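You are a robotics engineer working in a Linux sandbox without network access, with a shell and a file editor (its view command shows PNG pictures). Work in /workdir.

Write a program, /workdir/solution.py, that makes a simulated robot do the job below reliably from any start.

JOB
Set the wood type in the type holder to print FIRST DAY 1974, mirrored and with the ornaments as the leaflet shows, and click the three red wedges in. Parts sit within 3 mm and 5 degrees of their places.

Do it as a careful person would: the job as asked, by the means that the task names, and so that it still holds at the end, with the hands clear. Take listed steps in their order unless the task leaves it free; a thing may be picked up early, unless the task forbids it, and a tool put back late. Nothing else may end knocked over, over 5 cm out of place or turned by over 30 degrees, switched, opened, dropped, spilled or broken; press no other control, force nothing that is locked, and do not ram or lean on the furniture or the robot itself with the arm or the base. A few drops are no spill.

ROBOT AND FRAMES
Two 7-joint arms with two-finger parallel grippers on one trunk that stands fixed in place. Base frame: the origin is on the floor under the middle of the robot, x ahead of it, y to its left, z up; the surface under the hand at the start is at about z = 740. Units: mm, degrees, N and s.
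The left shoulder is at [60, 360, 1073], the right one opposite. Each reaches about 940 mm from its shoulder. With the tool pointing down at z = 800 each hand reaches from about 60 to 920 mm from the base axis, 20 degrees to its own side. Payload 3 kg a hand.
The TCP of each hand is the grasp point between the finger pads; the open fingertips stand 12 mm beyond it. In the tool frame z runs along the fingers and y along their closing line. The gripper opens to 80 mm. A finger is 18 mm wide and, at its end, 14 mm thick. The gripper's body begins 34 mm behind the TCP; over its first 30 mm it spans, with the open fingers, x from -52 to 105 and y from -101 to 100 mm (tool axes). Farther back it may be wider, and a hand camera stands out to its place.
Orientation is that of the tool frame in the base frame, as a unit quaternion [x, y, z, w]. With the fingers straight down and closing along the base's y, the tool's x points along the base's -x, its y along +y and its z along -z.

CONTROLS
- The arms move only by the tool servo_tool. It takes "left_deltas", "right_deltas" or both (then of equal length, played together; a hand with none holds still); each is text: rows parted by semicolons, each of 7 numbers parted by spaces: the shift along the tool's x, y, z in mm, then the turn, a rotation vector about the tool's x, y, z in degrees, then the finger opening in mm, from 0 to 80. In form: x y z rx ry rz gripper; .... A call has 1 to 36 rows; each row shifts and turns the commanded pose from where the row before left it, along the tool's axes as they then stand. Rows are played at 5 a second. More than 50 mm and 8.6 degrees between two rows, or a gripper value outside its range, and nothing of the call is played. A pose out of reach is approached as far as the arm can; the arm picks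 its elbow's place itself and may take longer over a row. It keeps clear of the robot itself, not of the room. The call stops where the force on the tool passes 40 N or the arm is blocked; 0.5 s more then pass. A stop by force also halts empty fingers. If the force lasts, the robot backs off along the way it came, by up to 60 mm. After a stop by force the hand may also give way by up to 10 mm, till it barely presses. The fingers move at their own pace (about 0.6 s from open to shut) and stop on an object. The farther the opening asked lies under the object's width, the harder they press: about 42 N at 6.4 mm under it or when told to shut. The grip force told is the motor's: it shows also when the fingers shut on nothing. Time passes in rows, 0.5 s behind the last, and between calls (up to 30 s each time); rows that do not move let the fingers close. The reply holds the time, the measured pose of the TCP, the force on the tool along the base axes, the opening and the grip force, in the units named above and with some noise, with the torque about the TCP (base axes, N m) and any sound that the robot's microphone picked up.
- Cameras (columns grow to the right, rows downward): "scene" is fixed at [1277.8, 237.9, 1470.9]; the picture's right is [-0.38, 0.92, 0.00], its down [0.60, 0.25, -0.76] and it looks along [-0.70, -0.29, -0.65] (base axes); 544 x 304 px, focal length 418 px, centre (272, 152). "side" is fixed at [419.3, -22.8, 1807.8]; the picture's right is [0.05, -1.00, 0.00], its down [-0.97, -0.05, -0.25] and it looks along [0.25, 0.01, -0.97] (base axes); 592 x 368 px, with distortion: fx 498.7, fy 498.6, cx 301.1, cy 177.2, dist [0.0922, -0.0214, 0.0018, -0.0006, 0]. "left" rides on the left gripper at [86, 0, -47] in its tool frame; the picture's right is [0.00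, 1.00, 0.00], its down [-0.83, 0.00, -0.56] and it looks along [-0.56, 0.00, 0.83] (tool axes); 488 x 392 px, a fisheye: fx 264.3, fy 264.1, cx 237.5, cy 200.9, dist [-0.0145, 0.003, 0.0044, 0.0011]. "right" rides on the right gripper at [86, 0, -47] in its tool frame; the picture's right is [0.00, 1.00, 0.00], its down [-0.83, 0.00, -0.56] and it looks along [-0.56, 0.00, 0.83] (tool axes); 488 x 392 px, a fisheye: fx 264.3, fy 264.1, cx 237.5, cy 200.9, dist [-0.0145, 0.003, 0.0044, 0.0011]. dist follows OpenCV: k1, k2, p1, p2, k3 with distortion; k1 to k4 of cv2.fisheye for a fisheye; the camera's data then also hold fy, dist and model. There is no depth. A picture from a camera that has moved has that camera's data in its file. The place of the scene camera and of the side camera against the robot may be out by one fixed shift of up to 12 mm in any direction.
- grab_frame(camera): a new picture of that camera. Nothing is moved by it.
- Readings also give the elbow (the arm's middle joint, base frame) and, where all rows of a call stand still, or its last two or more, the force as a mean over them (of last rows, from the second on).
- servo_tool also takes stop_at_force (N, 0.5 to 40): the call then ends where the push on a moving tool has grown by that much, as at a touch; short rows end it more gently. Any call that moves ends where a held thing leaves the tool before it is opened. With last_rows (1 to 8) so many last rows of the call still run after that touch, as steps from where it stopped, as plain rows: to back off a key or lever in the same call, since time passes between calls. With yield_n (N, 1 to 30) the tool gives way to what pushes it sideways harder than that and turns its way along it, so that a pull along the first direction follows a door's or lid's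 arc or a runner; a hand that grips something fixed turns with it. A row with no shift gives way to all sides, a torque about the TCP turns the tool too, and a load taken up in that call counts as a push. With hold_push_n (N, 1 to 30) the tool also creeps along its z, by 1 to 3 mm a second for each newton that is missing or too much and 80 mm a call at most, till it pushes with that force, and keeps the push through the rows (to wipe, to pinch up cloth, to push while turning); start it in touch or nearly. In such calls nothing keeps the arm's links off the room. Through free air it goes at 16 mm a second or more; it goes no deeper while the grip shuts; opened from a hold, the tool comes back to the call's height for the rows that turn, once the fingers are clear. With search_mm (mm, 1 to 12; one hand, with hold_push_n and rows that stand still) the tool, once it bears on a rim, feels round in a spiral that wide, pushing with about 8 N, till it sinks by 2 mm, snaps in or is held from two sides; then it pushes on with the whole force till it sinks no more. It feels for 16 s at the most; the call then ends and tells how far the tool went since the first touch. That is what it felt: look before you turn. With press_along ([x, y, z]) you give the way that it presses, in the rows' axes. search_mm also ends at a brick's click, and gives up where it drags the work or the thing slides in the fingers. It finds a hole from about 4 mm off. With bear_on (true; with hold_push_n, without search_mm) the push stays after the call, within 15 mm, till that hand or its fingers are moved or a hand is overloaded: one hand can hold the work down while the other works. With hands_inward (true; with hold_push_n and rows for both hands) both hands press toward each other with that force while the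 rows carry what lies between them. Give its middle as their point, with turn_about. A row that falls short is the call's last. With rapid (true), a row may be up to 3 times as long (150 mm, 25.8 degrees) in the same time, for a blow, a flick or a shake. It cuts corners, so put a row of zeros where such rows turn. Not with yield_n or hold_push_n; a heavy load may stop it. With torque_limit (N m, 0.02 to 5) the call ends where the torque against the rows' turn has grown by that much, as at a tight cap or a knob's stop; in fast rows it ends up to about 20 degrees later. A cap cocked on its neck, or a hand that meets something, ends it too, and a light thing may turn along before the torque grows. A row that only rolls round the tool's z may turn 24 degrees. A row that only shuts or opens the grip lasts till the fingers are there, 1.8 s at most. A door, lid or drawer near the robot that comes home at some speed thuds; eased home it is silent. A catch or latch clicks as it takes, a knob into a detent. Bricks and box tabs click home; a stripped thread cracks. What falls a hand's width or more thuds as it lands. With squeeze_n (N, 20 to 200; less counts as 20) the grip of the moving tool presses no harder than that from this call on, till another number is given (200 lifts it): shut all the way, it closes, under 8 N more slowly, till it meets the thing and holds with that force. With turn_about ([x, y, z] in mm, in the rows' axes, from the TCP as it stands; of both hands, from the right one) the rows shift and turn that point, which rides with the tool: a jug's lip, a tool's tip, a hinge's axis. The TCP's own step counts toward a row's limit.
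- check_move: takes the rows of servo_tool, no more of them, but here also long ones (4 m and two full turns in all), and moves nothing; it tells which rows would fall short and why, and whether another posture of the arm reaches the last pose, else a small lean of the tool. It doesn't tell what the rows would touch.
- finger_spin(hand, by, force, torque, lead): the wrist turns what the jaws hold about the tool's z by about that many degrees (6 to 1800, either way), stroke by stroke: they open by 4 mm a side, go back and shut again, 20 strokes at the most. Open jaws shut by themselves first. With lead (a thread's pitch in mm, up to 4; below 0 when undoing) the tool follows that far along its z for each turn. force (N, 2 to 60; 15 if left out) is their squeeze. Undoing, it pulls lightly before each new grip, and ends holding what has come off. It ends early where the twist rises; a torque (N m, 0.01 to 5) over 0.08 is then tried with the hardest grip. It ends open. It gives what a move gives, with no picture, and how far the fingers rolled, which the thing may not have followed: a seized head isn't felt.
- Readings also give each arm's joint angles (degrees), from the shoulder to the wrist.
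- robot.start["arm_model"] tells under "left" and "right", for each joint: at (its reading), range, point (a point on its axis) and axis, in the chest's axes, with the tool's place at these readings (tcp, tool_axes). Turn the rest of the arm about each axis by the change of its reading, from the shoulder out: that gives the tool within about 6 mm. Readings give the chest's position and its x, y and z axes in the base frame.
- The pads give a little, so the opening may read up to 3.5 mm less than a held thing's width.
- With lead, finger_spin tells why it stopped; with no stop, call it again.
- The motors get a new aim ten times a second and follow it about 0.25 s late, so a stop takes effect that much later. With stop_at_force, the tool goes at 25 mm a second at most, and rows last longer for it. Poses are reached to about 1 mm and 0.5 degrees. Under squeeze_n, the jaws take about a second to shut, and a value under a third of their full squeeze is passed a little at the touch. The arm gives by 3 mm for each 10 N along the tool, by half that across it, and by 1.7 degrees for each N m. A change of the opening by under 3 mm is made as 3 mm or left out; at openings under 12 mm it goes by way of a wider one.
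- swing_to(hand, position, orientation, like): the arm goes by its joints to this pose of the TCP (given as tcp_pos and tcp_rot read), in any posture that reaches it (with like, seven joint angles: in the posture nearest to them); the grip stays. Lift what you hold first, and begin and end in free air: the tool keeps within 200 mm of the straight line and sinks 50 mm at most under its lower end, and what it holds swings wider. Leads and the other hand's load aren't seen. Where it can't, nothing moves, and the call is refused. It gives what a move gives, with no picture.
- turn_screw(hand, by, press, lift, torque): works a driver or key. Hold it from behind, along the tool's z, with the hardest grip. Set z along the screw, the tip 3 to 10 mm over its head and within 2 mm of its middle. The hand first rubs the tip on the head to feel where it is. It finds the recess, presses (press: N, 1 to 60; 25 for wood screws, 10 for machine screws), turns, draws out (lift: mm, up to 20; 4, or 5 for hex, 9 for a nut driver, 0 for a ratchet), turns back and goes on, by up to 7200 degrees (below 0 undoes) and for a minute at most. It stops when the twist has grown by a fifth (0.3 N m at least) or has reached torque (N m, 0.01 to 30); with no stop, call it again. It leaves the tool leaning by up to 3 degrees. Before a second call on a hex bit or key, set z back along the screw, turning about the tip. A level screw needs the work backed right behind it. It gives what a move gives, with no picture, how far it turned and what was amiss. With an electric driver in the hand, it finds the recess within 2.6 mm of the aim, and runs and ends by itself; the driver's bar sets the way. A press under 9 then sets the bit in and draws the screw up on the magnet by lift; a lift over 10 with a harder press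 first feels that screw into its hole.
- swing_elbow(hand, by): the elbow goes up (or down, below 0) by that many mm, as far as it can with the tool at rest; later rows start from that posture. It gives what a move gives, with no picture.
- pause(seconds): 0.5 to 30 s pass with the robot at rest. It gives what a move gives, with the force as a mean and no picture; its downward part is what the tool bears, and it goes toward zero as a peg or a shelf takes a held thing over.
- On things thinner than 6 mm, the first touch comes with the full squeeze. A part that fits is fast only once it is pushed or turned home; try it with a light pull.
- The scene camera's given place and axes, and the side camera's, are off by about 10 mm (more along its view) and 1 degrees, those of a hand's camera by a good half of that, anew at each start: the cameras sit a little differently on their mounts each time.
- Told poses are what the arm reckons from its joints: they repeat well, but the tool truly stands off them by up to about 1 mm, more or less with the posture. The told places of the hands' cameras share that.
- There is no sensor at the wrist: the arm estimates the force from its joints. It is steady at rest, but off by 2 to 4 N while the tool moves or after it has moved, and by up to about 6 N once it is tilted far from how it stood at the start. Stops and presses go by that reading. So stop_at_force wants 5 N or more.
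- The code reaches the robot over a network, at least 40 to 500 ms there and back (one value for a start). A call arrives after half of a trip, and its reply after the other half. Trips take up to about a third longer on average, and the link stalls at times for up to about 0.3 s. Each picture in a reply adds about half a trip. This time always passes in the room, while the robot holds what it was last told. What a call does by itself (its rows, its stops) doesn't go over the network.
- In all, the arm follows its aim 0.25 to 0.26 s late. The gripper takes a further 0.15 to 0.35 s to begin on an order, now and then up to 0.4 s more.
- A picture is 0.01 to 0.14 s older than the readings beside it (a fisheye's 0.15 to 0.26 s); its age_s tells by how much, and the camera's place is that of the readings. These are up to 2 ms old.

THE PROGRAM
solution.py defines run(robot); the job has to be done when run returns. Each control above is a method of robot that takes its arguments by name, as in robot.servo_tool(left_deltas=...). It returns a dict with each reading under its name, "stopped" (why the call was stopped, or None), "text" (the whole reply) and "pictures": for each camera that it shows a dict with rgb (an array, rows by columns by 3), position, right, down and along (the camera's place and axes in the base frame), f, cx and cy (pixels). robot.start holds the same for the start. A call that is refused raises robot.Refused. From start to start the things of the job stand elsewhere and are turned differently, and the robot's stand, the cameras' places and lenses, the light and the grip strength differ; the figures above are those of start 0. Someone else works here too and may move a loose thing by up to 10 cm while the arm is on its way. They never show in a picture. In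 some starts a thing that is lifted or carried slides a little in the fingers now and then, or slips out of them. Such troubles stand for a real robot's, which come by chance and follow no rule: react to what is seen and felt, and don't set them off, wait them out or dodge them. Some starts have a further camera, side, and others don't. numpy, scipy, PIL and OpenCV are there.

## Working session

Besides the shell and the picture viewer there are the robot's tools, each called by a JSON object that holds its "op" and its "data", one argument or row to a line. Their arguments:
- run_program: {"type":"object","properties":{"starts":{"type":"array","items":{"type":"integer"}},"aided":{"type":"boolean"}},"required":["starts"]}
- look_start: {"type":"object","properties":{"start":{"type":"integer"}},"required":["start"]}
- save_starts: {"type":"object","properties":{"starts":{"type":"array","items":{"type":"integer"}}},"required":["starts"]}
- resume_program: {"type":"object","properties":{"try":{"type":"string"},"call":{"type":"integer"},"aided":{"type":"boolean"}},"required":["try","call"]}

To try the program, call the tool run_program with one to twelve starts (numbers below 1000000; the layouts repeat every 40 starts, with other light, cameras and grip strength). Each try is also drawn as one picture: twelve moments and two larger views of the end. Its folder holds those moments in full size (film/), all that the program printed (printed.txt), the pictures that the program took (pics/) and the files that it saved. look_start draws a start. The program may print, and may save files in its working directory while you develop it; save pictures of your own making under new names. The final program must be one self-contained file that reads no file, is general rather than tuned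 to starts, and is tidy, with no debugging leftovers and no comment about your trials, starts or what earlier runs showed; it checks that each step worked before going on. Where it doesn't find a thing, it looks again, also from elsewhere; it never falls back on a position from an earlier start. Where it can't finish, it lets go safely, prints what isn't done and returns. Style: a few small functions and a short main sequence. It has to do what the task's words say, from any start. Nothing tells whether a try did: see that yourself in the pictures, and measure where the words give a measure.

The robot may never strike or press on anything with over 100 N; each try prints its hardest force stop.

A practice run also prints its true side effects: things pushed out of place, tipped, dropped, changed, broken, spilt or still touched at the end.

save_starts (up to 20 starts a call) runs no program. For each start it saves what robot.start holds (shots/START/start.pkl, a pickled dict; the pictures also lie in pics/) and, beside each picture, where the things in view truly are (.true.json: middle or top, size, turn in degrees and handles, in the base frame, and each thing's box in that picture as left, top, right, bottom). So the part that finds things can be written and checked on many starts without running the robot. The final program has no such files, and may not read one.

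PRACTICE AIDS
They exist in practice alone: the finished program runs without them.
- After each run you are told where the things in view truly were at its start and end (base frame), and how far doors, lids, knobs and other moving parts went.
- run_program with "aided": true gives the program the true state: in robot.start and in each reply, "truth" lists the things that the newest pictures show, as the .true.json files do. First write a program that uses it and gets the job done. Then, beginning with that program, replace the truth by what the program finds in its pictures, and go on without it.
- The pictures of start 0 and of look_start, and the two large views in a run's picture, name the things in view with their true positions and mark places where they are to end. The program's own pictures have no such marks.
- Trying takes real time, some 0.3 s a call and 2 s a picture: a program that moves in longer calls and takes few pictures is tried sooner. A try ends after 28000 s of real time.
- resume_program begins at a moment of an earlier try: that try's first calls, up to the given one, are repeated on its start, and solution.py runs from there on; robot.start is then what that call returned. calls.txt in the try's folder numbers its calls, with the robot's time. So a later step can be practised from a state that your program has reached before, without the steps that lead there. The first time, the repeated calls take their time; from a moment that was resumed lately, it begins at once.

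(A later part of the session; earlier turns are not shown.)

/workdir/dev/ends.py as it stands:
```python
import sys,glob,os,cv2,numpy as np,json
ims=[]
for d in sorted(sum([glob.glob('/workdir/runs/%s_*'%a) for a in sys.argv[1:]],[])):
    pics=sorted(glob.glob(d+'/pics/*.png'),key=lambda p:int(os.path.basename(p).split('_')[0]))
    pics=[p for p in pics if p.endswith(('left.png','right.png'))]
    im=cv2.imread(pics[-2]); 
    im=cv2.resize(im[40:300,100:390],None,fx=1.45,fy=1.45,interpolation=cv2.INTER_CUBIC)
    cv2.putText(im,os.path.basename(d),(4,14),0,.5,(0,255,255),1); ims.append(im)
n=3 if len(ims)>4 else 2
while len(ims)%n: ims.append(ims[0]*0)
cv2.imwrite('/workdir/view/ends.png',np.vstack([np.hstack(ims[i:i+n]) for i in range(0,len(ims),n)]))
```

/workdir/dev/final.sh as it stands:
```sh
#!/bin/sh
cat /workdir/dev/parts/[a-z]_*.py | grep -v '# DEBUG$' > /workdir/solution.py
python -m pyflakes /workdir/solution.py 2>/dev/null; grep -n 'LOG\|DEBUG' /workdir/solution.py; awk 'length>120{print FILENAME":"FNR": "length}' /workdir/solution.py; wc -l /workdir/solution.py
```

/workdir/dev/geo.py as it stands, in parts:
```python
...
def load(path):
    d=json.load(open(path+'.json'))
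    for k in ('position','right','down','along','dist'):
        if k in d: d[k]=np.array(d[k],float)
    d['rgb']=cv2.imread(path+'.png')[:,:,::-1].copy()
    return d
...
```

```bash
cd /workdir/runs; for s in 1047 1050; do echo == $s; n=$(grep -n 'SHORT' 052_start$s/debug.txt | head -1 | cut -d: -f1); sed -n "$((n-12)),$((n+32))p" 052_start$s/debug.txt | cut -c1-210; done
```

```text
== 1047
 243 seat I [-1.51  0.27  0.  ] yaw -2.06 misfit 0.08
 243 approach R left Grip(heading=180, pitch=0, roll=0, depth=4.2, ahead=2.05, aside=0.0) 0
 245   move r [ 350. -500.  980.] hd -0 err [-3.6  1.8 -2. ] w 23.6 F [-0.3  1.1 -1.2] t 193.50  
 250   move l [479.13 316.39 810.  ] hd -112 err [-0.53 -0.09 -0.3 ] w 29.1 F [-1.1 -0.9  0.1] t 197.70  
 251 view 36 left elbow [209.9, 494.9, 1330.1]
 253 note R [480.31 318.2  750.2 ] yaw 68.8 up 1.00 misfit 0.06
 256   move l [479.57 316.29 781.4 ] hd -111 err [0.23 0.01 0.5 ] w 29.1 F [-0.4 -0.7  0.6] t 202.00  
 257   move l [479.8 316.3 768.2] hd -112 err [-0.1 -0.5  0.1] w 29.1 F [ 0.3 -0.7  0.9] t 203.50 {'stop_at_force': 8} 
 258   move l [479.7 315.8 768.3] hd -112 err [0. 0. 0.] w 19.6 F [ 0.4 -0.8  0.9] t 205.90  
 260   move l [479.63 315.75 810.  ] hd -112 err [-0.23  0.95 -1.3 ] w 19.6 F [ 0.2 -1.5  1.2] t 207.20  
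 260 aim 2.41 drop 1.80
 263   move l [669.07 -34.77 810.  ] hd -87 err [-13.37  24.67   1.8 ] w 19.6 F [-1.1 -0.2 -1. ] t 211.20  
 263 SHORT [163.7, -92.9, -93.4, 81.7, -94.1, 90.1, -23.5]
 265   move l [528.29  69.06 811.8 ] hd -89 err [0.21 0.24 0.4 ] w 19.6 F [ 1.3 -0.1  1.3] t 213.20  
 267 elbow [357.0, 494.7, 1094.0] [313.1, 373.1, 1279.0]
 269   move l [669.07 -34.77 810.  ] hd -87 err [-23.87  18.67  -0.1 ] w 19.6 F [ 1.5 -1.3 -0.9] t 217.40  
 269 SHORT [163.6, -97.3, -89.3, 83.0, -98.7, 93.9, -21.3]
 270   move l [519.01  65.   809.9 ] hd -88 err [-0.21 -0.9   0.1 ] w 19.6 F [ 0.7 -3.1 -0.4] t 219.30  
 270 SETBACK the arm falls short
 271 aim 2.37 drop 1.80
 273 elbow [357.0, 491.0, 1104.9] [311.0, 369.0, 1281.0]
 275   move l [669.07 -34.77 810.  ] hd -87 err [-26.07  17.67   0.1 ] w 19.6 F [-0.7 -1.7  0.7] t 225.50  
 275 SHORT [163.8, -96.9, -89.5, 83.2, -98.5, 94.0, -20.5]
 277   move l [517.05  64.37 810.1 ] hd -87 err [-0.15 -0.37 -0.4 ] w 19.6 F [ 0.3 -1.9  0.6] t 228.40  
 279 elbow [358.0, 490.0, 1106.0] [312.1, 368.9, 1281.0]
 281   move l [669.07 -34.77 810.  ] hd -87 err [-25.37  18.57  -0.4 ] w 19.6 F [ 0.2 -1.2 -0.3] t 232.70  
 281 SHORT [163.8, -98.5, -88.0, 83.2, -100.3, 95.4, -20.5]
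 283   move l [517.62  65.06 809.6 ] hd -87 err [ 0.18  0.54 -0.3 ] w 19.6 F [ 1.4 -0.8  0.1] t 234.60  
 283 SETBACK the arm falls short
 286 elbow [357.9, 492.0, 1095.9] [313.0, 371.0, 1280.1]
 287 elbow [313.0, 371.0, 1280.1] [313.0, 371.0, 1280.1]
 289   move l [500.36 -42.02 810.  ] hd -80 err [ 0.14 -0.48  0.3 ] w 19.6 F [-0.2 -0.4  0.3] t 241.60  
 290 view 37 left elbow [362.0, 371.1, 1196.9]
 290 hold R change [-0.34 -0.    0.  ] [-0.  0.  0.] misfit 0.03
 290 hold R change [-0.35  0.    0.07] [ 0.   -1.41  0.  ] misfit 0.03
 291 put down [500. -40. 740.] tilt 0.00 tool tilt 0.00
 294   move l [500.36 -42.02 773.3 ] hd -80 err [-0.56  0.32  0.3 ] w 19.6 F [ 0.8 -1.6  1.5] t 244.60 {'stop_at_force': 8} 
 296   move l [499.8 -41.7 766.3] hd -80 err [ 0.5 -0.3  2.2] w 19.6 F [ 1.5 -0.3  1.4] t 247.10 {'stop_at_force': 5} ["stopped in row 9 (left hand): the force on the tool changed by as much as was asked; the c
 297   move l [500.3 -42.  768.5] hd -80 err [-0.1  0.   0. ] w 29.6 F [ 1.5 -0.5  0.7] t 248.80  
 298   move l [500.21 -42.12 810.  ] hd -80 err [0.19 0.22 0.  ] w 29.6 F [ 0.8 -1.5 -0.6] t 250.30  
 298 approach R left Grip(heading=180, pitch=0, roll=0, depth=4.2, ahead=2.05, aside=0.0) 0
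 300   move l [350. 500. 980.] hd 0 err [-0.1 -0.2 -0.8] w 29.6 F [ 1.5 -0.8  0.6] t 254.00  
 301 UNTWIST [-11.1, -35.0, -16.3, 165.6, -12.6, 48.7, -16.1]
 304   move l [500.35 -42.26 810.  ] hd -80 err [-1.65 -0.14 -0.1 ] w 29.6 F [ 0.5 -1.4  0.2] t 260.30  
 305 view 38 left elbow [252.0, 221.9, 1298.9]
== 1050
 209 approach I left Grip(heading=180, pitch=0, roll=0, depth=4.2, ahead=4.5, aside=0.0) 0
 211   move r [ 350. -500.  980.] hd -0 err [ 2.  -1.1 -2.6] w 23.7 F [0.2 1.7 0. ] t 154.60  
 214   move l [606.43 118.72 810.  ] hd -139 err [ 0.97  1.38 -1.6 ] w 29.1 F [-0.4  0.3  0.4] t 159.40  
 215 view 33 left elbow [335.0, 425.9, 1236.9]
 217 note I [610.27 122.26 750.2 ] yaw 41.5 up 1.00 misfit 0.07
 219   move l [606.9  119.27 781.4 ] hd -138 err [-0.   -0.17  0.5 ] w 29.1 F [ 1.  -0.3  0.4] t 163.20  
 219   move l [606.9 119.1 768.2] hd -139 err [0.  0.3 0.2] w 29.1 F [ 0.  -0.8  1.1] t 164.60 {'stop_at_force': 8} 
 220   move l [606.9 119.4 768.4] hd -139 err [0.3 0.3 0. ] w 19.5 F [ 0.5 -0.7  2.1] t 166.20  
 221   move l [607.09 119.75 810.  ] hd -139 err [-0.19 -0.75 -0.2 ] w 19.5 F [ 0.4  2.7 -2.1] t 167.40  
 221 aim 2.70 drop 1.80
 222 elbow [339.1, 447.0, 1219.1] [320.9, 383.0, 1268.1]
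 227   move l [668.39 -16.88 810.  ] hd 11 err [-3.69  9.38 -0.8 ] w 19.5 F [-0.6  2.1 -1.5] t 173.20  
 227 SHORT [163.6, -98.8, -87.5, 78.1, -95.4, 92.5, 64.7]
 228   move l [536.52  70.4  809.2 ] hd 3 err [-0.02 -0.8   0.9 ] w 19.5 F [ 2.4 -1.3  0.3] t 175.20  
 230 elbow [354.9, 495.1, 1108.8] [318.1, 381.9, 1271.9]
 232   move l [668.39 -16.88 810.  ] hd 11 err [-6.99  5.08 -0.4 ] w 19.5 F [ 0.9  0.1 -0.8] t 178.90  
 232 SHORT [163.7, -96.5, -90.1, 78.2, -91.9, 90.0, 72.7]
 234   move l [533.81  67.08 809.6 ] hd 11 err [0.09 0.72 0.5 ] w 19.5 F [ 1.3 -1.6  1. ] t 180.90  
 234 SETBACK the arm falls short
 235 aim 2.45 drop 1.80
 236 elbow [355.0, 495.9, 1109.0] [319.1, 381.8, 1270.9]
 238   move l [668.39 -16.88 810.  ] hd 11 err [-7.79  5.18 -1.1 ] w 19.5 F [ 0.7 -0.5  0. ] t 186.10  
 238 SHORT [163.7, -93.5, -93.4, 78.5, -88.5, 87.4, 72.8]
 239   move l [533.05  67.24 808.9 ] hd 11 err [ 0.35 -0.24  0.6 ] w 19.5 F [ 1.4 -0.1 -0.2] t 187.90  
 240 elbow [355.0, 496.1, 1109.1] [318.1, 381.1, 1272.1]
 242   move l [668.39 -16.88 810.  ] hd 11 err [-7.49  4.98 -1.1 ] w 19.5 F [-0.1  0.2  0.9] t 191.60  
 242 SHORT [163.7, -96.7, -90.0, 78.2, -92.0, 90.2, 72.8]
 243   move l [533.35  67.04 808.9 ] hd 11 err [ 0.35 -0.14  0.3 ] w 19.5 F [ 1.5 -0.1  1.3] t 193.40  
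 243 SETBACK the arm falls short
 248 elbow [354.9, 496.0, 1106.1] [320.0, 383.1, 1270.0]
 249 elbow [320.0, 383.1, 1270.0] [315.0, 373.1, 1277.0]
 253   move l [499.22 -24.43 810.  ] hd -100 err [-0.02 -0.67  0.2 ] w 19.5 F [ 0.3  1.3 -0.2] t 202.30  
 254 view 34 left elbow [361.9, 390.0, 1194.0]
 255 hold I change [0.01 0.06 0.  ] [ 0. -0. -0.] misfit 0.04
 255 hold I change [-0.32  0.06  0.36] [-0.   -2.19  0.  ] misfit 0.02
 255 put down [500. -20. 740.] tilt 0.00 tool tilt 0.00
 258   move l [499.22 -24.43 773.4 ] hd -100 err [ 0.08  0.43 -0.2 ] w 19.5 F [0.3 1.7 1.9] t 205.20 {'stop_at_force': 8} 
 259   move l [499.3 -24.  766.4] hd -100 err [ 0.4 -0.2  2.3] w 19.5 F [-0.1  1.   6.1] t 207.40 {'stop_at_force': 5} 
 260   move l [499.7 -24.2 768.7] hd -100 err [0.  0.1 0. ] w 29.6 F [ 0.7 -0.2  1.9] t 209.40  
 261   move l [499.76 -24.05 810.  ] hd -100 err [-0.36  0.45 -2.5 ] w 29.6 F [ 0.2 -0.1 -0.7] t 210.80  
 262 approach I right Grip(heading=0, pitch=0, roll=0, depth=4.2, ahead=4.5, aside=0.0) 0
 263   move l [350. 500. 980.] hd 0 err [ 1.  -0.1  0. ] w 29.6 F [1.4 0.5 0.2] t 214.40  
 266   move r [501.23 -15.36 810.  ] hd 80 err [-0.23 -1.24 -2.5 ] w 29.6 F [-0.4  0.3  0.2] t 217.90  
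 267 view 35 right elbow [261.2, -263.0, 1312.0]
 269 note I [500.43 -20.79 750.2 ] yaw 79.9 up 1.00 misfit 0.06
```

```bash
cd /workdir/dev; sh final.sh; python unused.py; cp -r parts parts_053; cp /workdir/solution.py final_053.py
```

```text
1859 /workdir/solution.py
def run
undefined set()
longest [(27, 'fit_holder'), (21, 'rim_in_view'), (20, 'find_leaflet'), (19, 'suspects'), (19, 'recognise'), (19, '__init__')]
```

{"op": "run_program", "data": {
  "starts": [1053,1054,1055,1056,1057,1058,1059,1060,1061,1062,1063,1064]
}}

```text
start 1053: the program ran to its end; ended at 971 s after 506 calls; force stops 0; side effects: none; picture: runs/053_start1053/film.png
truly, at the start (base frame, mm): type holder middle [500.0, 188.0, 751.0], turned -164.0 degrees; letter f type middle [688.0, -158.0, 752.0], turned -38.0 degrees; letter i type middle [710.0, 208.0, 752.0], turned -144.0 degrees; letter r type middle [698.0, 439.0, 752.0], turned 108.0 degrees; letter s type middle [690.0, -215.0, 752.0], turned -56.0 degrees; letter t type middle [785.0, 344.0, 752.0], turned -18.0 degrees; letter d type middle [737.0, 134.0, 752.0], turned -8.0 degrees; letter a type middle [608.0, -68.0, 752.0], turned -158.0 degrees; letter y type middle [831.0, 403.0, 752.0], turned 165.0 degrees; post horn type middle [664.0, 63.0, 752.0], turned -139.0 degrees; star type middle [599.0, 352.0, 752.0], turned 131.0 degrees; figure one type middle [668.0, -281.0, 752.0], turned -108.0 degrees; figure nine type middle [666.0, 295.0, 752.0], turned 153.0 degrees; figure seven type middle [768.0, 94.0, 752.0], turned 74.0 degrees; figure four type middle [645.0, 410.0, 752.0], turned 126.0 degrees; star type middle [672.0, 128.0, 752.0], turned -104.0 degrees
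truly, at the end (base frame, mm): type holder middle [500.0, 188.0, 751.0], turned -164.0 degrees; letter f type middle [454.0, 139.0, 762.0], turned -164.0 degrees; letter i type middle [465.0, 142.0, 762.0], turned 16.0 degrees; letter r type middle [477.0, 145.0, 762.0], turned -164.0 degrees; letter s type middle [491.0, 150.0, 762.0], turned -164.0 degrees; letter t type middle [505.0, 154.0, 762.0], turned -164.0 degrees; letter d type middle [439.0, 170.0, 762.0], turned -164.0 degrees; letter a type middle [455.0, 175.0, 762.0], turned -164.0 degrees; letter y type middle [471.0, 179.0, 762.0], turned -164.0 degrees; post horn type middle [495.0, 186.0, 762.0], turned -164.0 degrees; star type middle [427.0, 201.0, 762.0], turned -164.0 degrees; figure one type middle [440.0, 205.0, 762.0], turned -164.0 degrees; figure nine type middle [453.0, 208.0, 762.0], turned -164.0 degrees; figure seven type middle [466.0, 213.0, 762.0], turned -163.0 degrees; figure four type middle [481.0, 217.0, 762.0], turned -163.0 degrees; star type middle [497.0, 222.0, 762.0], turned -164.0 degrees
While setting the T: the part doesn't go into its pocket.
While setting the 1: stopped in row 7 (right hand): the held thing left the tool; the commanded pose is now the measured one.
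The type is set and the three wedges have clicked in.

start 1054: the program ran to its end; ended at 929 s after 525 calls; force stops 0; side effects: none; picture: runs/053_start1054/film.png
truly, at the start (base frame, mm): type holder middle [673.0, -8.0, 751.0], turned -92.0 degrees; letter f type middle [776.0, 213.0, 752.0], turned -92.0 degrees; letter i type middle [584.0, -100.0, 752.0], turned -95.0 degrees; letter r type middle [718.0, 310.0, 752.0], turned 113.0 degrees; letter s type middle [757.0, 128.0, 752.0], turned 20.0 degrees; letter t type middle [658.0, 141.0, 752.0], turned 176.0 degrees; letter d type middle [710.0, -148.0, 752.0], turned -34.0 degrees; letter a type middle [555.0, 109.0, 752.0], turned -28.0 degrees; letter y type middle [541.0, 172.0, 752.0], turned 35.0 degrees; post horn type middle [409.0, -221.0, 752.0], turned 4.0 degrees; star type middle [694.0, 370.0, 752.0], turned 118.0 degrees; figure one type middle [848.0, -307.0, 752.0], turned -117.0 degrees; figure nine type middle [789.0, 297.0, 752.0], turned 31.0 degrees; figure seven type middle [723.0, 237.0, 752.0], turned 106.0 degrees; figure four type middle [619.0, 166.0, 752.0], turned 141.0 degrees; star type middle [622.0, 121.0, 752.0], turned -101.0 degrees
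truly, at the end (base frame, mm): type holder middle [673.0, -8.0, 751.0], turned -92.0 degrees; letter f type middle [704.0, -67.0, 762.0], turned -92.0 degrees; letter i type middle [704.0, -56.0, 762.0], turned -92.0 degrees; letter r type middle [704.0, -43.0, 762.0], turned -92.0 degrees; letter s type middle [705.0, -29.0, 762.0], turned -92.0 degrees; letter t type middle [705.0, -14.0, 762.0], turned -92.0 degrees; letter d type middle [670.0, -72.0, 762.0], turned -92.0 degrees; letter a type middle [671.0, -56.0, 762.0], turned -92.0 degrees; letter y type middle [671.0, -39.0, 762.0], turned -92.0 degrees; post horn type middle [672.0, -14.0, 762.0], turned -92.0 degrees; star type middle [636.0, -73.0, 762.0], turned 88.0 degrees; figure one type middle [637.0, -60.0, 762.0], turned -92.0 degrees; figure nine type middle [638.0, -47.0, 762.0], turned -92.0 degrees; figure seven type middle [638.0, -32.0, 762.0], turned -92.0 degrees; figure four type middle [639.0, -17.0, 762.0], turned -92.0 degrees; star type middle [639.0, -1.0, 762.0], turned -92.0 degrees
The type is set and the three wedges have clicked in.

start 1055: the program ran to its end; ended at 1126 s after 569 calls; force stops 0; side effects: none; picture: runs/053_start1055/film.png
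truly, at the start (base frame, mm): type holder middle [723.0, 175.0, 751.0], turned -121.0 degrees; letter f type middle [544.0, -124.0, 752.0], turned -54.0 degrees; letter i type middle [828.0, 472.0, 752.0], turned -118.0 degrees; letter r type middle [610.0, 497.0, 752.0], turned 3.0 degrees; letter s type middle [596.0, 133.0, 752.0], turned 65.0 degrees; letter t type middle [621.0, 386.0, 752.0], turned 161.0 degrees; letter d type middle [851.0, -159.0, 752.0], turned -56.0 degrees; letter a type middle [535.0, 99.0, 752.0], turned -25.0 degrees; letter y type middle [587.0, 342.0, 752.0], turned 169.0 degrees; post horn type middle [481.0, 208.0, 752.0], turned 171.0 degrees; star type middle [513.0, 389.0, 752.0], turned 62.0 degrees; figure one type middle [617.0, -195.0, 752.0], turned -57.0 degrees; figure nine type middle [710.0, 533.0, 752.0], turned 53.0 degrees; figure seven type middle [810.0, 308.0, 752.0], turned -115.0 degrees; figure four type middle [767.0, 407.0, 752.0], turned -20.0 degrees; star type middle [568.0, 295.0, 752.0], turned -98.0 degrees
truly, at the end (base frame, mm): type holder middle [723.0, 175.0, 751.0], turned -121.0 degrees; letter f type middle [722.0, 108.0, 762.0], turned -119.0 degrees; letter i type middle [728.0, 118.0, 762.0], turned -121.0 degrees; letter r type middle [734.0, 129.0, 762.0], turned -121.0 degrees; letter s type middle [742.0, 141.0, 762.0], turned 59.0 degrees; letter t type middle [749.0, 154.0, 762.0], turned -121.0 degrees; letter d type middle [690.0, 120.0, 762.0], turned -121.0 degrees; letter a type middle [699.0, 134.0, 762.0], turned -121.0 degrees; letter y type middle [707.0, 149.0, 762.0], turned -122.0 degrees; post horn type middle [720.0, 171.0, 762.0], turned -121.0 degrees; star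 type middle [696.0, 197.0, 762.0], turned 59.0 degrees; figure one type middle [667.0, 146.0, 762.0], turned -121.0 degrees; figure nine type middle [673.0, 157.0, 762.0], turned -121.0 degrees; figure seven type middle [681.0, 169.0, 762.0], turned -121.0 degrees; figure four type middle [688.0, 183.0, 762.0], turned -121.0 degrees; star type middle [659.0, 135.0, 762.0], turned -121.0 degrees
While setting the F: the F has slipped out of the fingers.
The type is set and the three wedges have clicked in.

start 1056: the program ran to its end; ended at 938 s after 509 calls; force stops 0; side effects: none; picture: runs/053_start1056/film.png
truly, at the start (base frame, mm): type holder middle [675.0, 90.0, 751.0], turned -90.0 degrees; letter f type middle [919.0, -169.0, 752.0], turned 40.0 degrees; letter i type middle [625.0, 240.0, 752.0], turned 98.0 degrees; letter r type middle [595.0, 422.0, 752.0], turned -140.0 degrees; letter s type middle [787.0, -83.0, 752.0], turned 90.0 degrees; letter t type middle [513.0, 24.0, 752.0], turned -80.0 degrees; letter d type middle [663.0, -300.0, 752.0], turned -158.0 degrees; letter a type middle [783.0, 121.0, 752.0], turned -66.0 degrees; letter y type middle [561.0, 177.0, 752.0], turned -17.0 degrees; post horn type middle [657.0, 302.0, 752.0], turned 75.0 degrees; star type middle [547.0, 388.0, 752.0], turned -119.0 degrees; figure one type middle [695.0, 224.0, 752.0], turned 100.0 degrees; figure nine type middle [550.0, 334.0, 752.0], turned 47.0 degrees; figure seven type middle [524.0, 108.0, 752.0], turned 142.0 degrees; figure four type middle [511.0, 153.0, 752.0], turned -144.0 degrees; star type middle [738.0, 266.0, 752.0], turned -70.0 degrees
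truly, at the end (base frame, mm): type holder middle [675.0, 90.0, 751.0], turned -90.0 degrees; letter f type middle [709.0, 32.0, 762.0], turned -90.0 degrees; letter i type middle [708.0, 43.0, 762.0], turned 90.0 degrees; letter r type middle [708.0, 56.0, 762.0], turned -90.0 degrees; letter s type middle [708.0, 71.0, 762.0], turned 90.0 degrees; letter t type middle [709.0, 86.0, 762.0], turned -90.0 degrees; letter d type middle [675.0, 26.0, 762.0], turned -89.0 degrees; letter a type middle [675.0, 43.0, 762.0], turned -89.0 degrees; letter y type middle [675.0, 60.0, 762.0], turned -90.0 degrees; post horn type middle [675.0, 84.0, 762.0], turned -90.0 degrees; star type middle [641.0, 23.0, 762.0], turned -90.0 degrees; figure one type middle [641.0, 37.0, 762.0], turned -90.0 degrees; figure nine type middle [641.0, 50.0, 762.0], turned -90.0 degrees; figure seven type middle [641.0, 64.0, 762.0], turned -90.0 degrees; figure four type middle [642.0, 79.0, 762.0], turned -90.0 degrees; star type middle [641.0, 95.0, 762.0], turned -90.0 degrees
The type is set and the three wedges have clicked in.

start 1057: the program ran to its end; ended at 1062 s after 604 calls; force stops 0; side effects: none; picture: runs/053_start1057/film.png
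truly, at the start (base frame, mm): type holder middle [730.0, 98.0, 751.0], turned -88.0 degrees; letter f type middle [610.0, 118.0, 752.0], turned 129.0 degrees; letter i type middle [843.0, -87.0, 752.0], turned 107.0 degrees; letter r type middle [546.0, 296.0, 752.0], turned -121.0 degrees; letter s type middle [639.0, -219.0, 752.0], turned 26.0 degrees; letter t type middle [591.0, 15.0, 752.0], turned 65.0 degrees; letter d type middle [634.0, 205.0, 752.0], turned -170.0 degrees; letter a type middle [575.0, -23.0, 752.0], turned 71.0 degrees; letter y type middle [875.0, 385.0, 752.0], turned -55.0 degrees; post horn type middle [547.0, -271.0, 752.0], turned -71.0 degrees; star type middle [589.0, 479.0, 752.0], turned 58.0 degrees; figure one type middle [685.0, -25.0, 752.0], turned -94.0 degrees; figure nine type middle [618.0, 400.0, 752.0], turned 113.0 degrees; figure seven type middle [838.0, 243.0, 752.0], turned 14.0 degrees; figure four type middle [792.0, 315.0, 752.0], turned 135.0 degrees; star type middle [673.0, 270.0, 752.0], turned -64.0 degrees
truly, at the end (base frame, mm): type holder middle [731.0, 98.0, 751.0], turned -88.0 degrees; letter f type middle [766.0, 41.0, 762.0], turned -88.0 degrees; letter i type middle [766.0, 53.0, 762.0], turned 92.0 degrees; letter r type middle [765.0, 65.0, 762.0], turned -88.0 degrees; letter s type middle [764.0, 80.0, 762.0], turned 92.0 degrees; letter t type middle [764.0, 95.0, 762.0], turned -88.0 degrees; letter d type middle [733.0, 34.0, 762.0], turned -88.0 degrees; letter a type middle [733.0, 50.0, 762.0], turned -87.0 degrees; letter y type middle [732.0, 67.0, 762.0], turned -87.0 degrees; post horn type middle [731.0, 92.0, 762.0], turned -87.0 degrees; star type middle [699.0,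 30.0, 762.0], turned -88.0 degrees; figure one type middle [699.0, 44.0, 762.0], turned -88.0 degrees; figure nine type middle [699.0, 56.0, 762.0], turned -88.0 degrees; figure seven type middle [698.0, 70.0, 762.0], turned -88.0 degrees; figure four type middle [698.0, 86.0, 762.0], turned -88.0 degrees; star type middle [696.0, 102.0, 762.0], turned -88.0 degrees
While setting the Y: stopped in row 5 (left hand): the held thing left the tool; the commanded pose is now the measured one.
While setting the waves: stopped in row 1 (right hand): the held thing left the tool; the commanded pose is now the measured one.
The type is set and the three wedges have clicked in.

start 1058: the program ran to its end; ended at 924 s after 518 calls; force stops 0; side effects: none; picture: runs/053_start1058/film.png
truly, at the start (base frame, mm): type holder middle [688.0, 61.0, 751.0], turned -82.0 degrees; letter f type middle [639.0, -97.0, 752.0], turned -66.0 degrees; letter i type middle [799.0, 121.0, 752.0], turned 153.0 degrees; letter r type middle [810.0, 325.0, 752.0], turned -1.0 degrees; letter s type middle [559.0, 91.0, 752.0], turned 15.0 degrees; letter t type middle [693.0, 276.0, 752.0], turned -27.0 degrees; letter d type middle [792.0, 25.0, 752.0], turned 24.0 degrees; letter a type middle [490.0, 52.0, 752.0], turned -145.0 degrees; letter y type middle [574.0, 267.0, 752.0], turned 101.0 degrees; post horn type middle [707.0, -193.0, 752.0], turned 2.0 degrees; star type middle [584.0, 478.0, 752.0], turned 99.0 degrees; figure one type middle [769.0, 210.0, 752.0], turned 94.0 degrees; figure nine type middle [695.0, 461.0, 752.0], turned 171.0 degrees; figure seven type middle [776.0, 270.0, 752.0], turned -7.0 degrees; figure four type middle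 [670.0, 217.0, 752.0], turned 118.0 degrees; star type middle [717.0, 228.0, 752.0], turned -162.0 degrees
truly, at the end (base frame, mm): type holder middle [688.0, 61.0, 751.0], turned -82.0 degrees; letter f type middle [728.0, 7.0, 762.0], turned -83.0 degrees; letter i type middle [728.0, 19.0, 762.0], turned 97.0 degrees; letter r type middle [726.0, 31.0, 762.0], turned -83.0 degrees; letter s type middle [723.0, 46.0, 762.0], turned -83.0 degrees; letter t type middle [722.0, 61.0, 762.0], turned -83.0 degrees; letter d type middle [697.0, -2.0, 762.0], turned -83.0 degrees; letter a type middle [694.0, 14.0, 762.0], turned -82.0 degrees; letter y type middle [692.0, 31.0, 762.0], turned -82.0 degrees; post horn type middle [688.0, 55.0, 762.0], turned -82.0 degrees; star type middle [663.0, -10.0, 762.0], turned 98.0 degrees; figure one type middle [662.0, 4.0, 762.0], turned -82.0 degrees; figure nine type middle [660.0, 17.0, 762.0], turned -82.0 degrees; figure seven type middle [658.0, 31.0, 762.0], turned -83.0 degrees; figure four type middle [656.0, 45.0, 762.0], turned -83.0 degrees; star type middle [654.0, 62.0, 762.0], turned 97.0 degrees
The type is set and the three wedges have clicked in.

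start 1059: the program ran to its end; ended at 884 s after 520 calls; force stops 0; side effects: none; picture: runs/053_start1059/film.png
truly, at the start (base frame, mm): type holder middle [703.0, 150.0, 751.0], turned 113.0 degrees; letter f type middle [661.0, -85.0, 752.0], turned 165.0 degrees; letter i type middle [793.0, 473.0, 752.0], turned -91.0 degrees; letter r type middle [644.0, 364.0, 752.0], turned 158.0 degrees; letter s type middle [518.0, 30.0, 752.0], turned 49.0 degrees; letter t type middle [714.0, 352.0, 752.0], turned 84.0 degrees; letter d type middle [598.0, -27.0, 752.0], turned 57.0 degrees; letter a type middle [727.0, 17.0, 752.0], turned 46.0 degrees; letter y type middle [572.0, 289.0, 752.0], turned -61.0 degrees; post horn type middle [620.0, -167.0, 752.0], turned 158.0 degrees; star type middle [638.0, 462.0, 752.0], turned 145.0 degrees; figure one type middle [626.0, 16.0, 752.0], turned -128.0 degrees; figure nine type middle [786.0, 387.0, 752.0], turned -94.0 degrees; figure seven type middle [560.0, 40.0, 752.0], turned -113.0 degrees; figure four type middle [577.0, 185.0, 752.0], turned 111.0 degrees; star type middle [677.0, 294.0, 752.0], turned -83.0 degrees
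truly, at the end (base frame, mm): type holder middle [703.0, 150.0, 751.0], turned 113.0 degrees; letter f type middle [650.0, 191.0, 762.0], turned 113.0 degrees; letter i type middle [655.0, 180.0, 762.0], turned 113.0 degrees; letter r type middle [659.0, 169.0, 762.0], turned 113.0 degrees; letter s type middle [665.0, 155.0, 762.0], turned 113.0 degrees; letter t type middle [670.0, 141.0, 762.0], turned 113.0 degrees; letter d type middle [678.0, 209.0, 762.0], turned 113.0 degrees; letter a type middle [685.0, 194.0, 762.0], turned 113.0 degrees; letter y type middle [691.0, 178.0, 762.0], turned 113.0 degrees; post horn type middle [701.0, 155.0, 762.0], turned 113.0 degrees; star type middle [737.0, 158.0, 762.0], turned 112.0 degrees; figure one type middle [714.0, 212.0, 762.0], turned 113.0 degrees; figure nine type middle [718.0, 200.0, 762.0], turned 113.0 degrees; figure seven type middle [724.0, 187.0, 762.0], turned 113.0 degrees; figure four type middle [730.0, 173.0, 762.0], turned 113.0 degrees; star type middle [709.0, 225.0, 762.0], turned -67.0 degrees
The type is set and the three wedges have clicked in.

start 1060: the program ran to its end; ended at 1036 s after 541 calls; force stops 0; side effects: none; picture: runs/053_start1060/film.png
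truly, at the start (base frame, mm): type holder middle [668.0, 8.0, 751.0], turned -84.0 degrees; letter f type middle [537.0, -71.0, 752.0], turned 99.0 degrees; letter i type middle [620.0, -118.0, 752.0], turned -25.0 degrees; letter r type middle [540.0, 128.0, 752.0], turned -29.0 degrees; letter s type middle [513.0, -9.0, 752.0], turned 24.0 degrees; letter t type middle [691.0, 228.0, 752.0], turned 93.0 degrees; letter d type middle [742.0, -259.0, 752.0], turned 36.0 degrees; letter a type middle [634.0, -220.0, 752.0], turned 130.0 degrees; letter y type middle [779.0, 23.0, 752.0], turned 123.0 degrees; post horn type middle [558.0, -170.0, 752.0], turned -75.0 degrees; star type middle [456.0, 101.0, 752.0], turned 158.0 degrees; figure one type middle [571.0, 91.0, 752.0], turned 66.0 degrees; figure nine type middle [524.0, 262.0, 752.0], turned -97.0 degrees; figure seven type middle [795.0, 206.0, 752.0], turned 123.0 degrees; figure four type middle [700.0, 329.0, 752.0], turned 109.0 degrees; star type middle [733.0, 146.0, 752.0], turned -94.0 degrees
truly, at the end (base frame, mm): type holder middle [668.0, 8.0, 751.0], turned -84.0 degrees; letter f type middle [707.0, -47.0, 762.0], turned -84.0 degrees; letter i type middle [705.0, -36.0, 762.0], turned 96.0 degrees; letter r type middle [705.0, -23.0, 762.0], turned -84.0 degrees; letter s type middle [703.0, -8.0, 762.0], turned 96.0 degrees; letter t type middle [702.0, 7.0, 762.0], turned -84.0 degrees; letter d type middle [674.0, -56.0, 762.0], turned -84.0 degrees; letter a type middle [673.0, -39.0, 762.0], turned -84.0 degrees; letter y type middle [671.0, -22.0, 762.0], turned -84.0 degrees; post horn type middle [668.0, 2.0, 762.0], turned -84.0 degrees; star type middle [641.0,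 -62.0, 762.0], turned 96.0 degrees; figure one type middle [640.0, -48.0, 762.0], turned -84.0 degrees; figure nine type middle [639.0, -36.0, 762.0], turned -84.0 degrees; figure seven type middle [637.0, -22.0, 762.0], turned -84.0 degrees; figure four type middle [636.0, -6.0, 762.0], turned -83.0 degrees; star type middle [634.0, 10.0, 762.0], turned -84.0 degrees
While setting the 7: the 7 isn't as it was seen before.
The type is set and the three wedges have clicked in.

start 1061: the program ran to its end; ended at 1130 s after 590 calls; force stops 0; side effects: none; picture: runs/053_start1061/film.png
truly, at the start (base frame, mm): type holder middle [752.0, 74.0, 751.0], turned 97.0 degrees; letter f type middle [586.0, 29.0, 752.0], turned -75.0 degrees; letter i type middle [855.0, 167.0, 752.0], turned 124.0 degrees; letter r type middle [620.0, 283.0, 752.0], turned -105.0 degrees; letter s type middle [519.0, 2.0, 752.0], turned -128.0 degrees; letter t type middle [820.0, 213.0, 752.0], turned -147.0 degrees; letter d type middle [633.0, 102.0, 752.0], turned 99.0 degrees; letter a type middle [841.0, -252.0, 752.0], turned -98.0 degrees; letter y type middle [574.0, 87.0, 752.0], turned -51.0 degrees; post horn type middle [854.0, 27.0, 752.0], turned -154.0 degrees; star type middle [689.0, 335.0, 752.0], turned 8.0 degrees; figure one type middle [456.0, -89.0, 752.0], turned 40.0 degrees; figure nine type middle [812.0, 466.0, 752.0], turned 84.0 degrees; figure seven type middle [624.0, 149.0, 752.0], turned -115.0 degrees; figure four type middle [564.0, 333.0, 752.0], turned -172.0 degrees; star type middle [747.0, 246.0, 752.0], turned -77.0 degrees
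truly, at the end (base frame, mm): type holder middle [752.0, 74.0, 751.0], turned 97.0 degrees; letter f type middle [711.0, 128.0, 762.0], turned 97.0 degrees; letter i type middle [712.0, 116.0, 762.0], turned 97.0 degrees; letter r type middle [714.0, 104.0, 762.0], turned 97.0 degrees; letter s type middle [716.0, 89.0, 762.0], turned -83.0 degrees; letter t type middle [718.0, 74.0, 762.0], turned 97.0 degrees; letter d type middle [744.0, 138.0, 762.0], turned 97.0 degrees; letter a type middle [746.0, 121.0, 762.0], turned 97.0 degrees; letter y type middle [748.0, 105.0, 762.0], turned 97.0 degrees; post horn type middle [750.0, 80.0, 762.0], turned 97.0 degrees; star type middle [777.0, 145.0, 762.0], turned -83.0 degrees; figure one type middle [778.0, 131.0, 762.0], turned 97.0 degrees; figure nine type middle [780.0, 118.0, 762.0], turned 97.0 degrees; figure seven type middle [782.0, 104.0, 762.0], turned 97.0 degrees; figure four type middle [783.0, 89.0, 762.0], turned 97.0 degrees; star type middle [785.0, 73.0, 762.0], turned -83.0 degrees
While setting the R: stopped in row 3 (left hand): the held thing left the tool; the commanded pose is now the measured one.
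The type is set and the three wedges have clicked in.

start 1062: the program ran to its end; ended at 1350 s after 395 calls; force stops 0; side effects: none; picture: runs/053_start1062/film.png
truly, at the start (base frame, mm): type holder middle [675.0, -10.0, 751.0], turned -90.0 degrees; letter f type middle [751.0, -129.0, 752.0], turned -132.0 degrees; letter i type middle [553.0, 102.0, 752.0], turned 65.0 degrees; letter r type middle [716.0, 369.0, 752.0], turned -15.0 degrees; letter s type middle [541.0, -10.0, 752.0], turned -86.0 degrees; letter t type middle [764.0, 5.0, 752.0], turned 53.0 degrees; letter d type middle [798.0, -118.0, 752.0], turned -6.0 degrees; letter a type middle [563.0, -239.0, 752.0], turned -139.0 degrees; letter y type middle [615.0, 209.0, 752.0], turned -128.0 degrees; post horn type middle [625.0, -207.0, 752.0], turned -3.0 degrees; star type middle [573.0, 201.0, 752.0], turned -96.0 degrees; figure one type middle [776.0, -74.0, 752.0], turned -110.0 degrees; figure nine type middle [617.0, 340.0, 752.0], turned -177.0 degrees; figure seven type middle [541.0, 52.0, 752.0], turned 163.0 degrees; figure four type middle [583.0, 268.0, 752.0], turned -155.0 degrees; star type middle [660.0, 185.0, 752.0], turned -87.0 degrees
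truly, at the end (base frame, mm): type holder middle [675.0, -10.0, 751.0], turned -90.0 degrees; letter f type middle [708.0, -66.0, 762.0], turned -91.0 degrees; letter i type middle [710.0, -5.0, 767.0], turned 90.0 degrees; letter r type middle [716.0, 369.0, 752.0], turned -15.0 degrees; letter s type middle [541.0, -10.0, 752.0], turned -86.0 degrees; letter t type middle [764.0, 5.0, 752.0], turned 53.0 degrees; letter d type middle [798.0, -118.0, 752.0], turned -6.0 degrees; letter a type middle [563.0, -239.0, 752.0], turned -139.0 degrees; letter y type middle [615.0, 209.0, 752.0], turned -128.0 degrees; post horn type middle [625.0, -207.0, 752.0], turned -3.0 degrees; star type middle [573.0, 201.0, 752.0], turned -96.0 degrees; figure one type middle [776.0, -74.0, 752.0], turned -110.0 degrees; figure nine type middle [617.0, 340.0, 752.0], turned -177.0 degrees; figure seven type middle [541.0, 52.0, 752.0], turned 163.0 degrees; figure four type middle [583.0, 268.0, 752.0], turned -155.0 degrees; star type middle [660.0, 185.0, 752.0], turned -87.0 degrees
While setting the I: stopped in row 10 (right hand): the held thing left the tool; the commanded pose is now the measured one.
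Not done: a I can't be found. Still to be set: ['I', 'R', 'S', 'T', 'D', 'A', 'Y', 'horn', 'star', '1', '9', '7', '4', 'star', 'waves', 'wedge', 'wedge', 'wedge']

start 1063: the program ran to its end; ended at 1091 s after 558 calls; force stops 0; side effects: none; picture: runs/053_start1063/film.png
truly, at the start (base frame, mm): type holder middle [685.0, -13.0, 751.0], turned -93.0 degrees; letter f type middle [789.0, -275.0, 752.0], turned 92.0 degrees; letter i type middle [796.0, 154.0, 752.0], turned -176.0 degrees; letter r type middle [453.0, 241.0, 752.0], turned -82.0 degrees; letter s type middle [738.0, -355.0, 752.0], turned -84.0 degrees; letter t type middle [538.0, 110.0, 752.0], turned 160.0 degrees; letter d type middle [511.0, -21.0, 752.0], turned -101.0 degrees; letter a type middle [814.0, -316.0, 752.0], turned 55.0 degrees; letter y type middle [722.0, 344.0, 752.0], turned 145.0 degrees; post horn type middle [571.0, -266.0, 752.0], turned 27.0 degrees; star type middle [623.0, 181.0, 752.0], turned -121.0 degrees; figure one type middle [622.0, -131.0, 752.0], turned -4.0 degrees; figure nine type middle [607.0, 247.0, 752.0], turned 0.0 degrees; figure seven type middle [794.0, -114.0, 752.0], turned -38.0 degrees; figure four type middle [796.0, 61.0, 752.0], turned 162.0 degrees; star type middle [560.0, -14.0, 752.0], turned -135.0 degrees
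truly, at the end (base frame, mm): type holder middle [685.0, -13.0, 751.0], turned -93.0 degrees; letter f type middle [715.0, -73.0, 762.0], turned -93.0 degrees; letter i type middle [716.0, -61.0, 762.0], turned 87.0 degrees; letter r type middle [716.0, -49.0, 762.0], turned -93.0 degrees; letter s type middle [717.0, -34.0, 762.0], turned -93.0 degrees; letter t type middle [718.0, -19.0, 762.0], turned -93.0 degrees; letter d type middle [681.0, -77.0, 762.0], turned -93.0 degrees; letter a type middle [682.0, -60.0, 762.0], turned -93.0 degrees; letter y type middle [683.0, -43.0, 762.0], turned -94.0 degrees; post horn type middle [685.0, -19.0, 762.0], turned -94.0 degrees; star type middle [652.0, -6.0, 762.0], turned -94.0 degrees; figure one type middle [648.0, -64.0, 762.0], turned -93.0 degrees; figure nine type middle [649.0, -51.0, 762.0], turned -93.0 degrees; figure seven type middle [650.0, -37.0, 762.0], turned -93.0 degrees; figure four type middle [651.0, -22.0, 762.0], turned -93.0 degrees; star type middle [648.0, -77.0, 762.0], turned -93.0 degrees
While setting the wedge: the part's face can't be read from there.
The type is set and the three wedges have clicked in.

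start 1064: the program ran to its end; ended at 863 s after 510 calls; force stops 0; side effects: none; picture: runs/053_start1064/film.png
truly, at the start (base frame, mm): type holder middle [675.0, 140.0, 751.0], turned -90.0 degrees; letter f type middle [791.0, 175.0, 752.0], turned -64.0 degrees; letter i type middle [712.0, 304.0, 752.0], turned 19.0 degrees; letter r type middle [618.0, 379.0, 752.0], turned 25.0 degrees; letter s type middle [803.0, 88.0, 752.0], turned -56.0 degrees; letter t type middle [670.0, 283.0, 752.0], turned -54.0 degrees; letter d type middle [566.0, 132.0, 752.0], turned -153.0 degrees; letter a type middle [491.0, 24.0, 752.0], turned 118.0 degrees; letter y type middle [776.0, 355.0, 752.0], turned 134.0 degrees; post horn type middle [657.0, -80.0, 752.0], turned 151.0 degrees; star type middle [628.0, 292.0, 752.0], turned -89.0 degrees; figure one type middle [550.0, -83.0, 752.0], turned 117.0 degrees; figure nine type middle [684.0, 474.0, 752.0], turned -124.0 degrees; figure seven type middle [775.0, 458.0, 752.0], turned -87.0 degrees; figure four type middle [796.0, 297.0, 752.0], turned 43.0 degrees; star type middle [569.0, 233.0, 752.0], turned -179.0 degrees
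truly, at the end (base frame, mm): type holder middle [675.0, 140.0, 751.0], turned -90.0 degrees; letter f type middle [709.0, 82.0, 762.0], turned -90.0 degrees; letter i type middle [709.0, 93.0, 762.0], turned -90.0 degrees; letter r type middle [708.0, 106.0, 762.0], turned -90.0 degrees; letter s type middle [708.0, 121.0, 762.0], turned 90.0 degrees; letter t type middle [708.0, 136.0, 762.0], turned -90.0 degrees; letter d type middle [674.0, 76.0, 762.0], turned -90.0 degrees; letter a type middle [675.0, 93.0, 762.0], turned -90.0 degrees; letter y type middle [675.0, 110.0, 762.0], turned -90.0 degrees; post horn type middle [675.0, 134.0, 762.0], turned -90.0 degrees; star type middle [641.0, 146.0, 762.0], turned -90.0 degrees; figure one type middle [641.0, 87.0, 762.0], turned -91.0 degrees; figure nine type middle [641.0, 100.0, 762.0], turned -91.0 degrees; figure seven type middle [641.0, 114.0, 762.0], turned -91.0 degrees; figure four type middle [641.0, 129.0, 762.0], turned -91.0 degrees; star type middle [641.0, 74.0, 762.0], turned 89.0 degrees
The type is set and the three wedges have clicked in.
```

```bash
cd /workdir/dev; python ends.py 053; cat pics.py; python - <<'EOF'
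import glob,json,os,numpy as np
d='/workdir/runs/053_start1062'
fs=sorted(glob.glob(d+'/pics/*.json'),key=lambda p:int(os.path.basename(p).split('_')[0]))
for f in fs[34:62]:
    j=json.load(open(f)); print(os.path.basename(f),np.round(j['position']),end=' | ')
EOF
```

```text
import sys,glob,os,cv2,numpy as np,json
d='/workdir/runs/'+sys.argv[1]; ims=[]
for n in sys.argv[2:]:
    p=glob.glob(d+'/pics/%03d_*.png'%int(n))[0]; j=json.load(open(p[:-3]+'json')); print(n,j['position'],j['along'])
    im=cv2.resize(cv2.imread(p)[70:340,110:380],None,fx=1.15,fy=1.15,interpolation=cv2.INTER_CUBIC)
    cv2.putText(im,os.path.basename(p),(4,14),0,.5,(0,255,255),1); ims.append(im)
while len(ims)%4: ims.append(ims[0]*0)
cv2.imwrite('/workdir/view/a.png',np.vstack([np.hstack(ims[i:i+4]) for i in range(0,len(ims),4)]))
085_right.json [ 694. -189.  856.] | 094_right.json [709. -99. 864.] | 103_right.json [708. -99. 864.] | 106_right.json [518.  28. 858.] | 116_right.json [616. -58. 958.] | 118_right.json [774. -91. 958.] | 121_right.json [660. -33. 879.] | 123_right.json [743. -50. 878.] | 125_right.json [673.  38. 878.] | 129_right.json [659. -35. 877.] | 131_right.json [743. -52. 879.] | 133_right.json [674.  36. 877.] | 136_right.json [655. -33. 878.] | 138_right.json [739. -50. 877.] | 140_right.json [668.  38. 877.] | 143_right.json [659. -33. 878.] | 145_right.json [743. -50. 877.] | 147_right.json [673.  37. 878.] | 150_right.json [659. -35. 878.] | 152_right.json [744. -51. 878.] | 154_right.json [675.  36. 878.] | 157_right.json [ 704. -102.  878.] | 159_right.json [ 805. -122.  878.] | 161_right.json [735. -29. 877.] | 164_right.json [ 612. -177.  879.] | 166_right.json [ 692. -208.  878.] | 168_right.json [ 639. -110.  878.] | 172_left.json [426. 410. 958.] | 
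```

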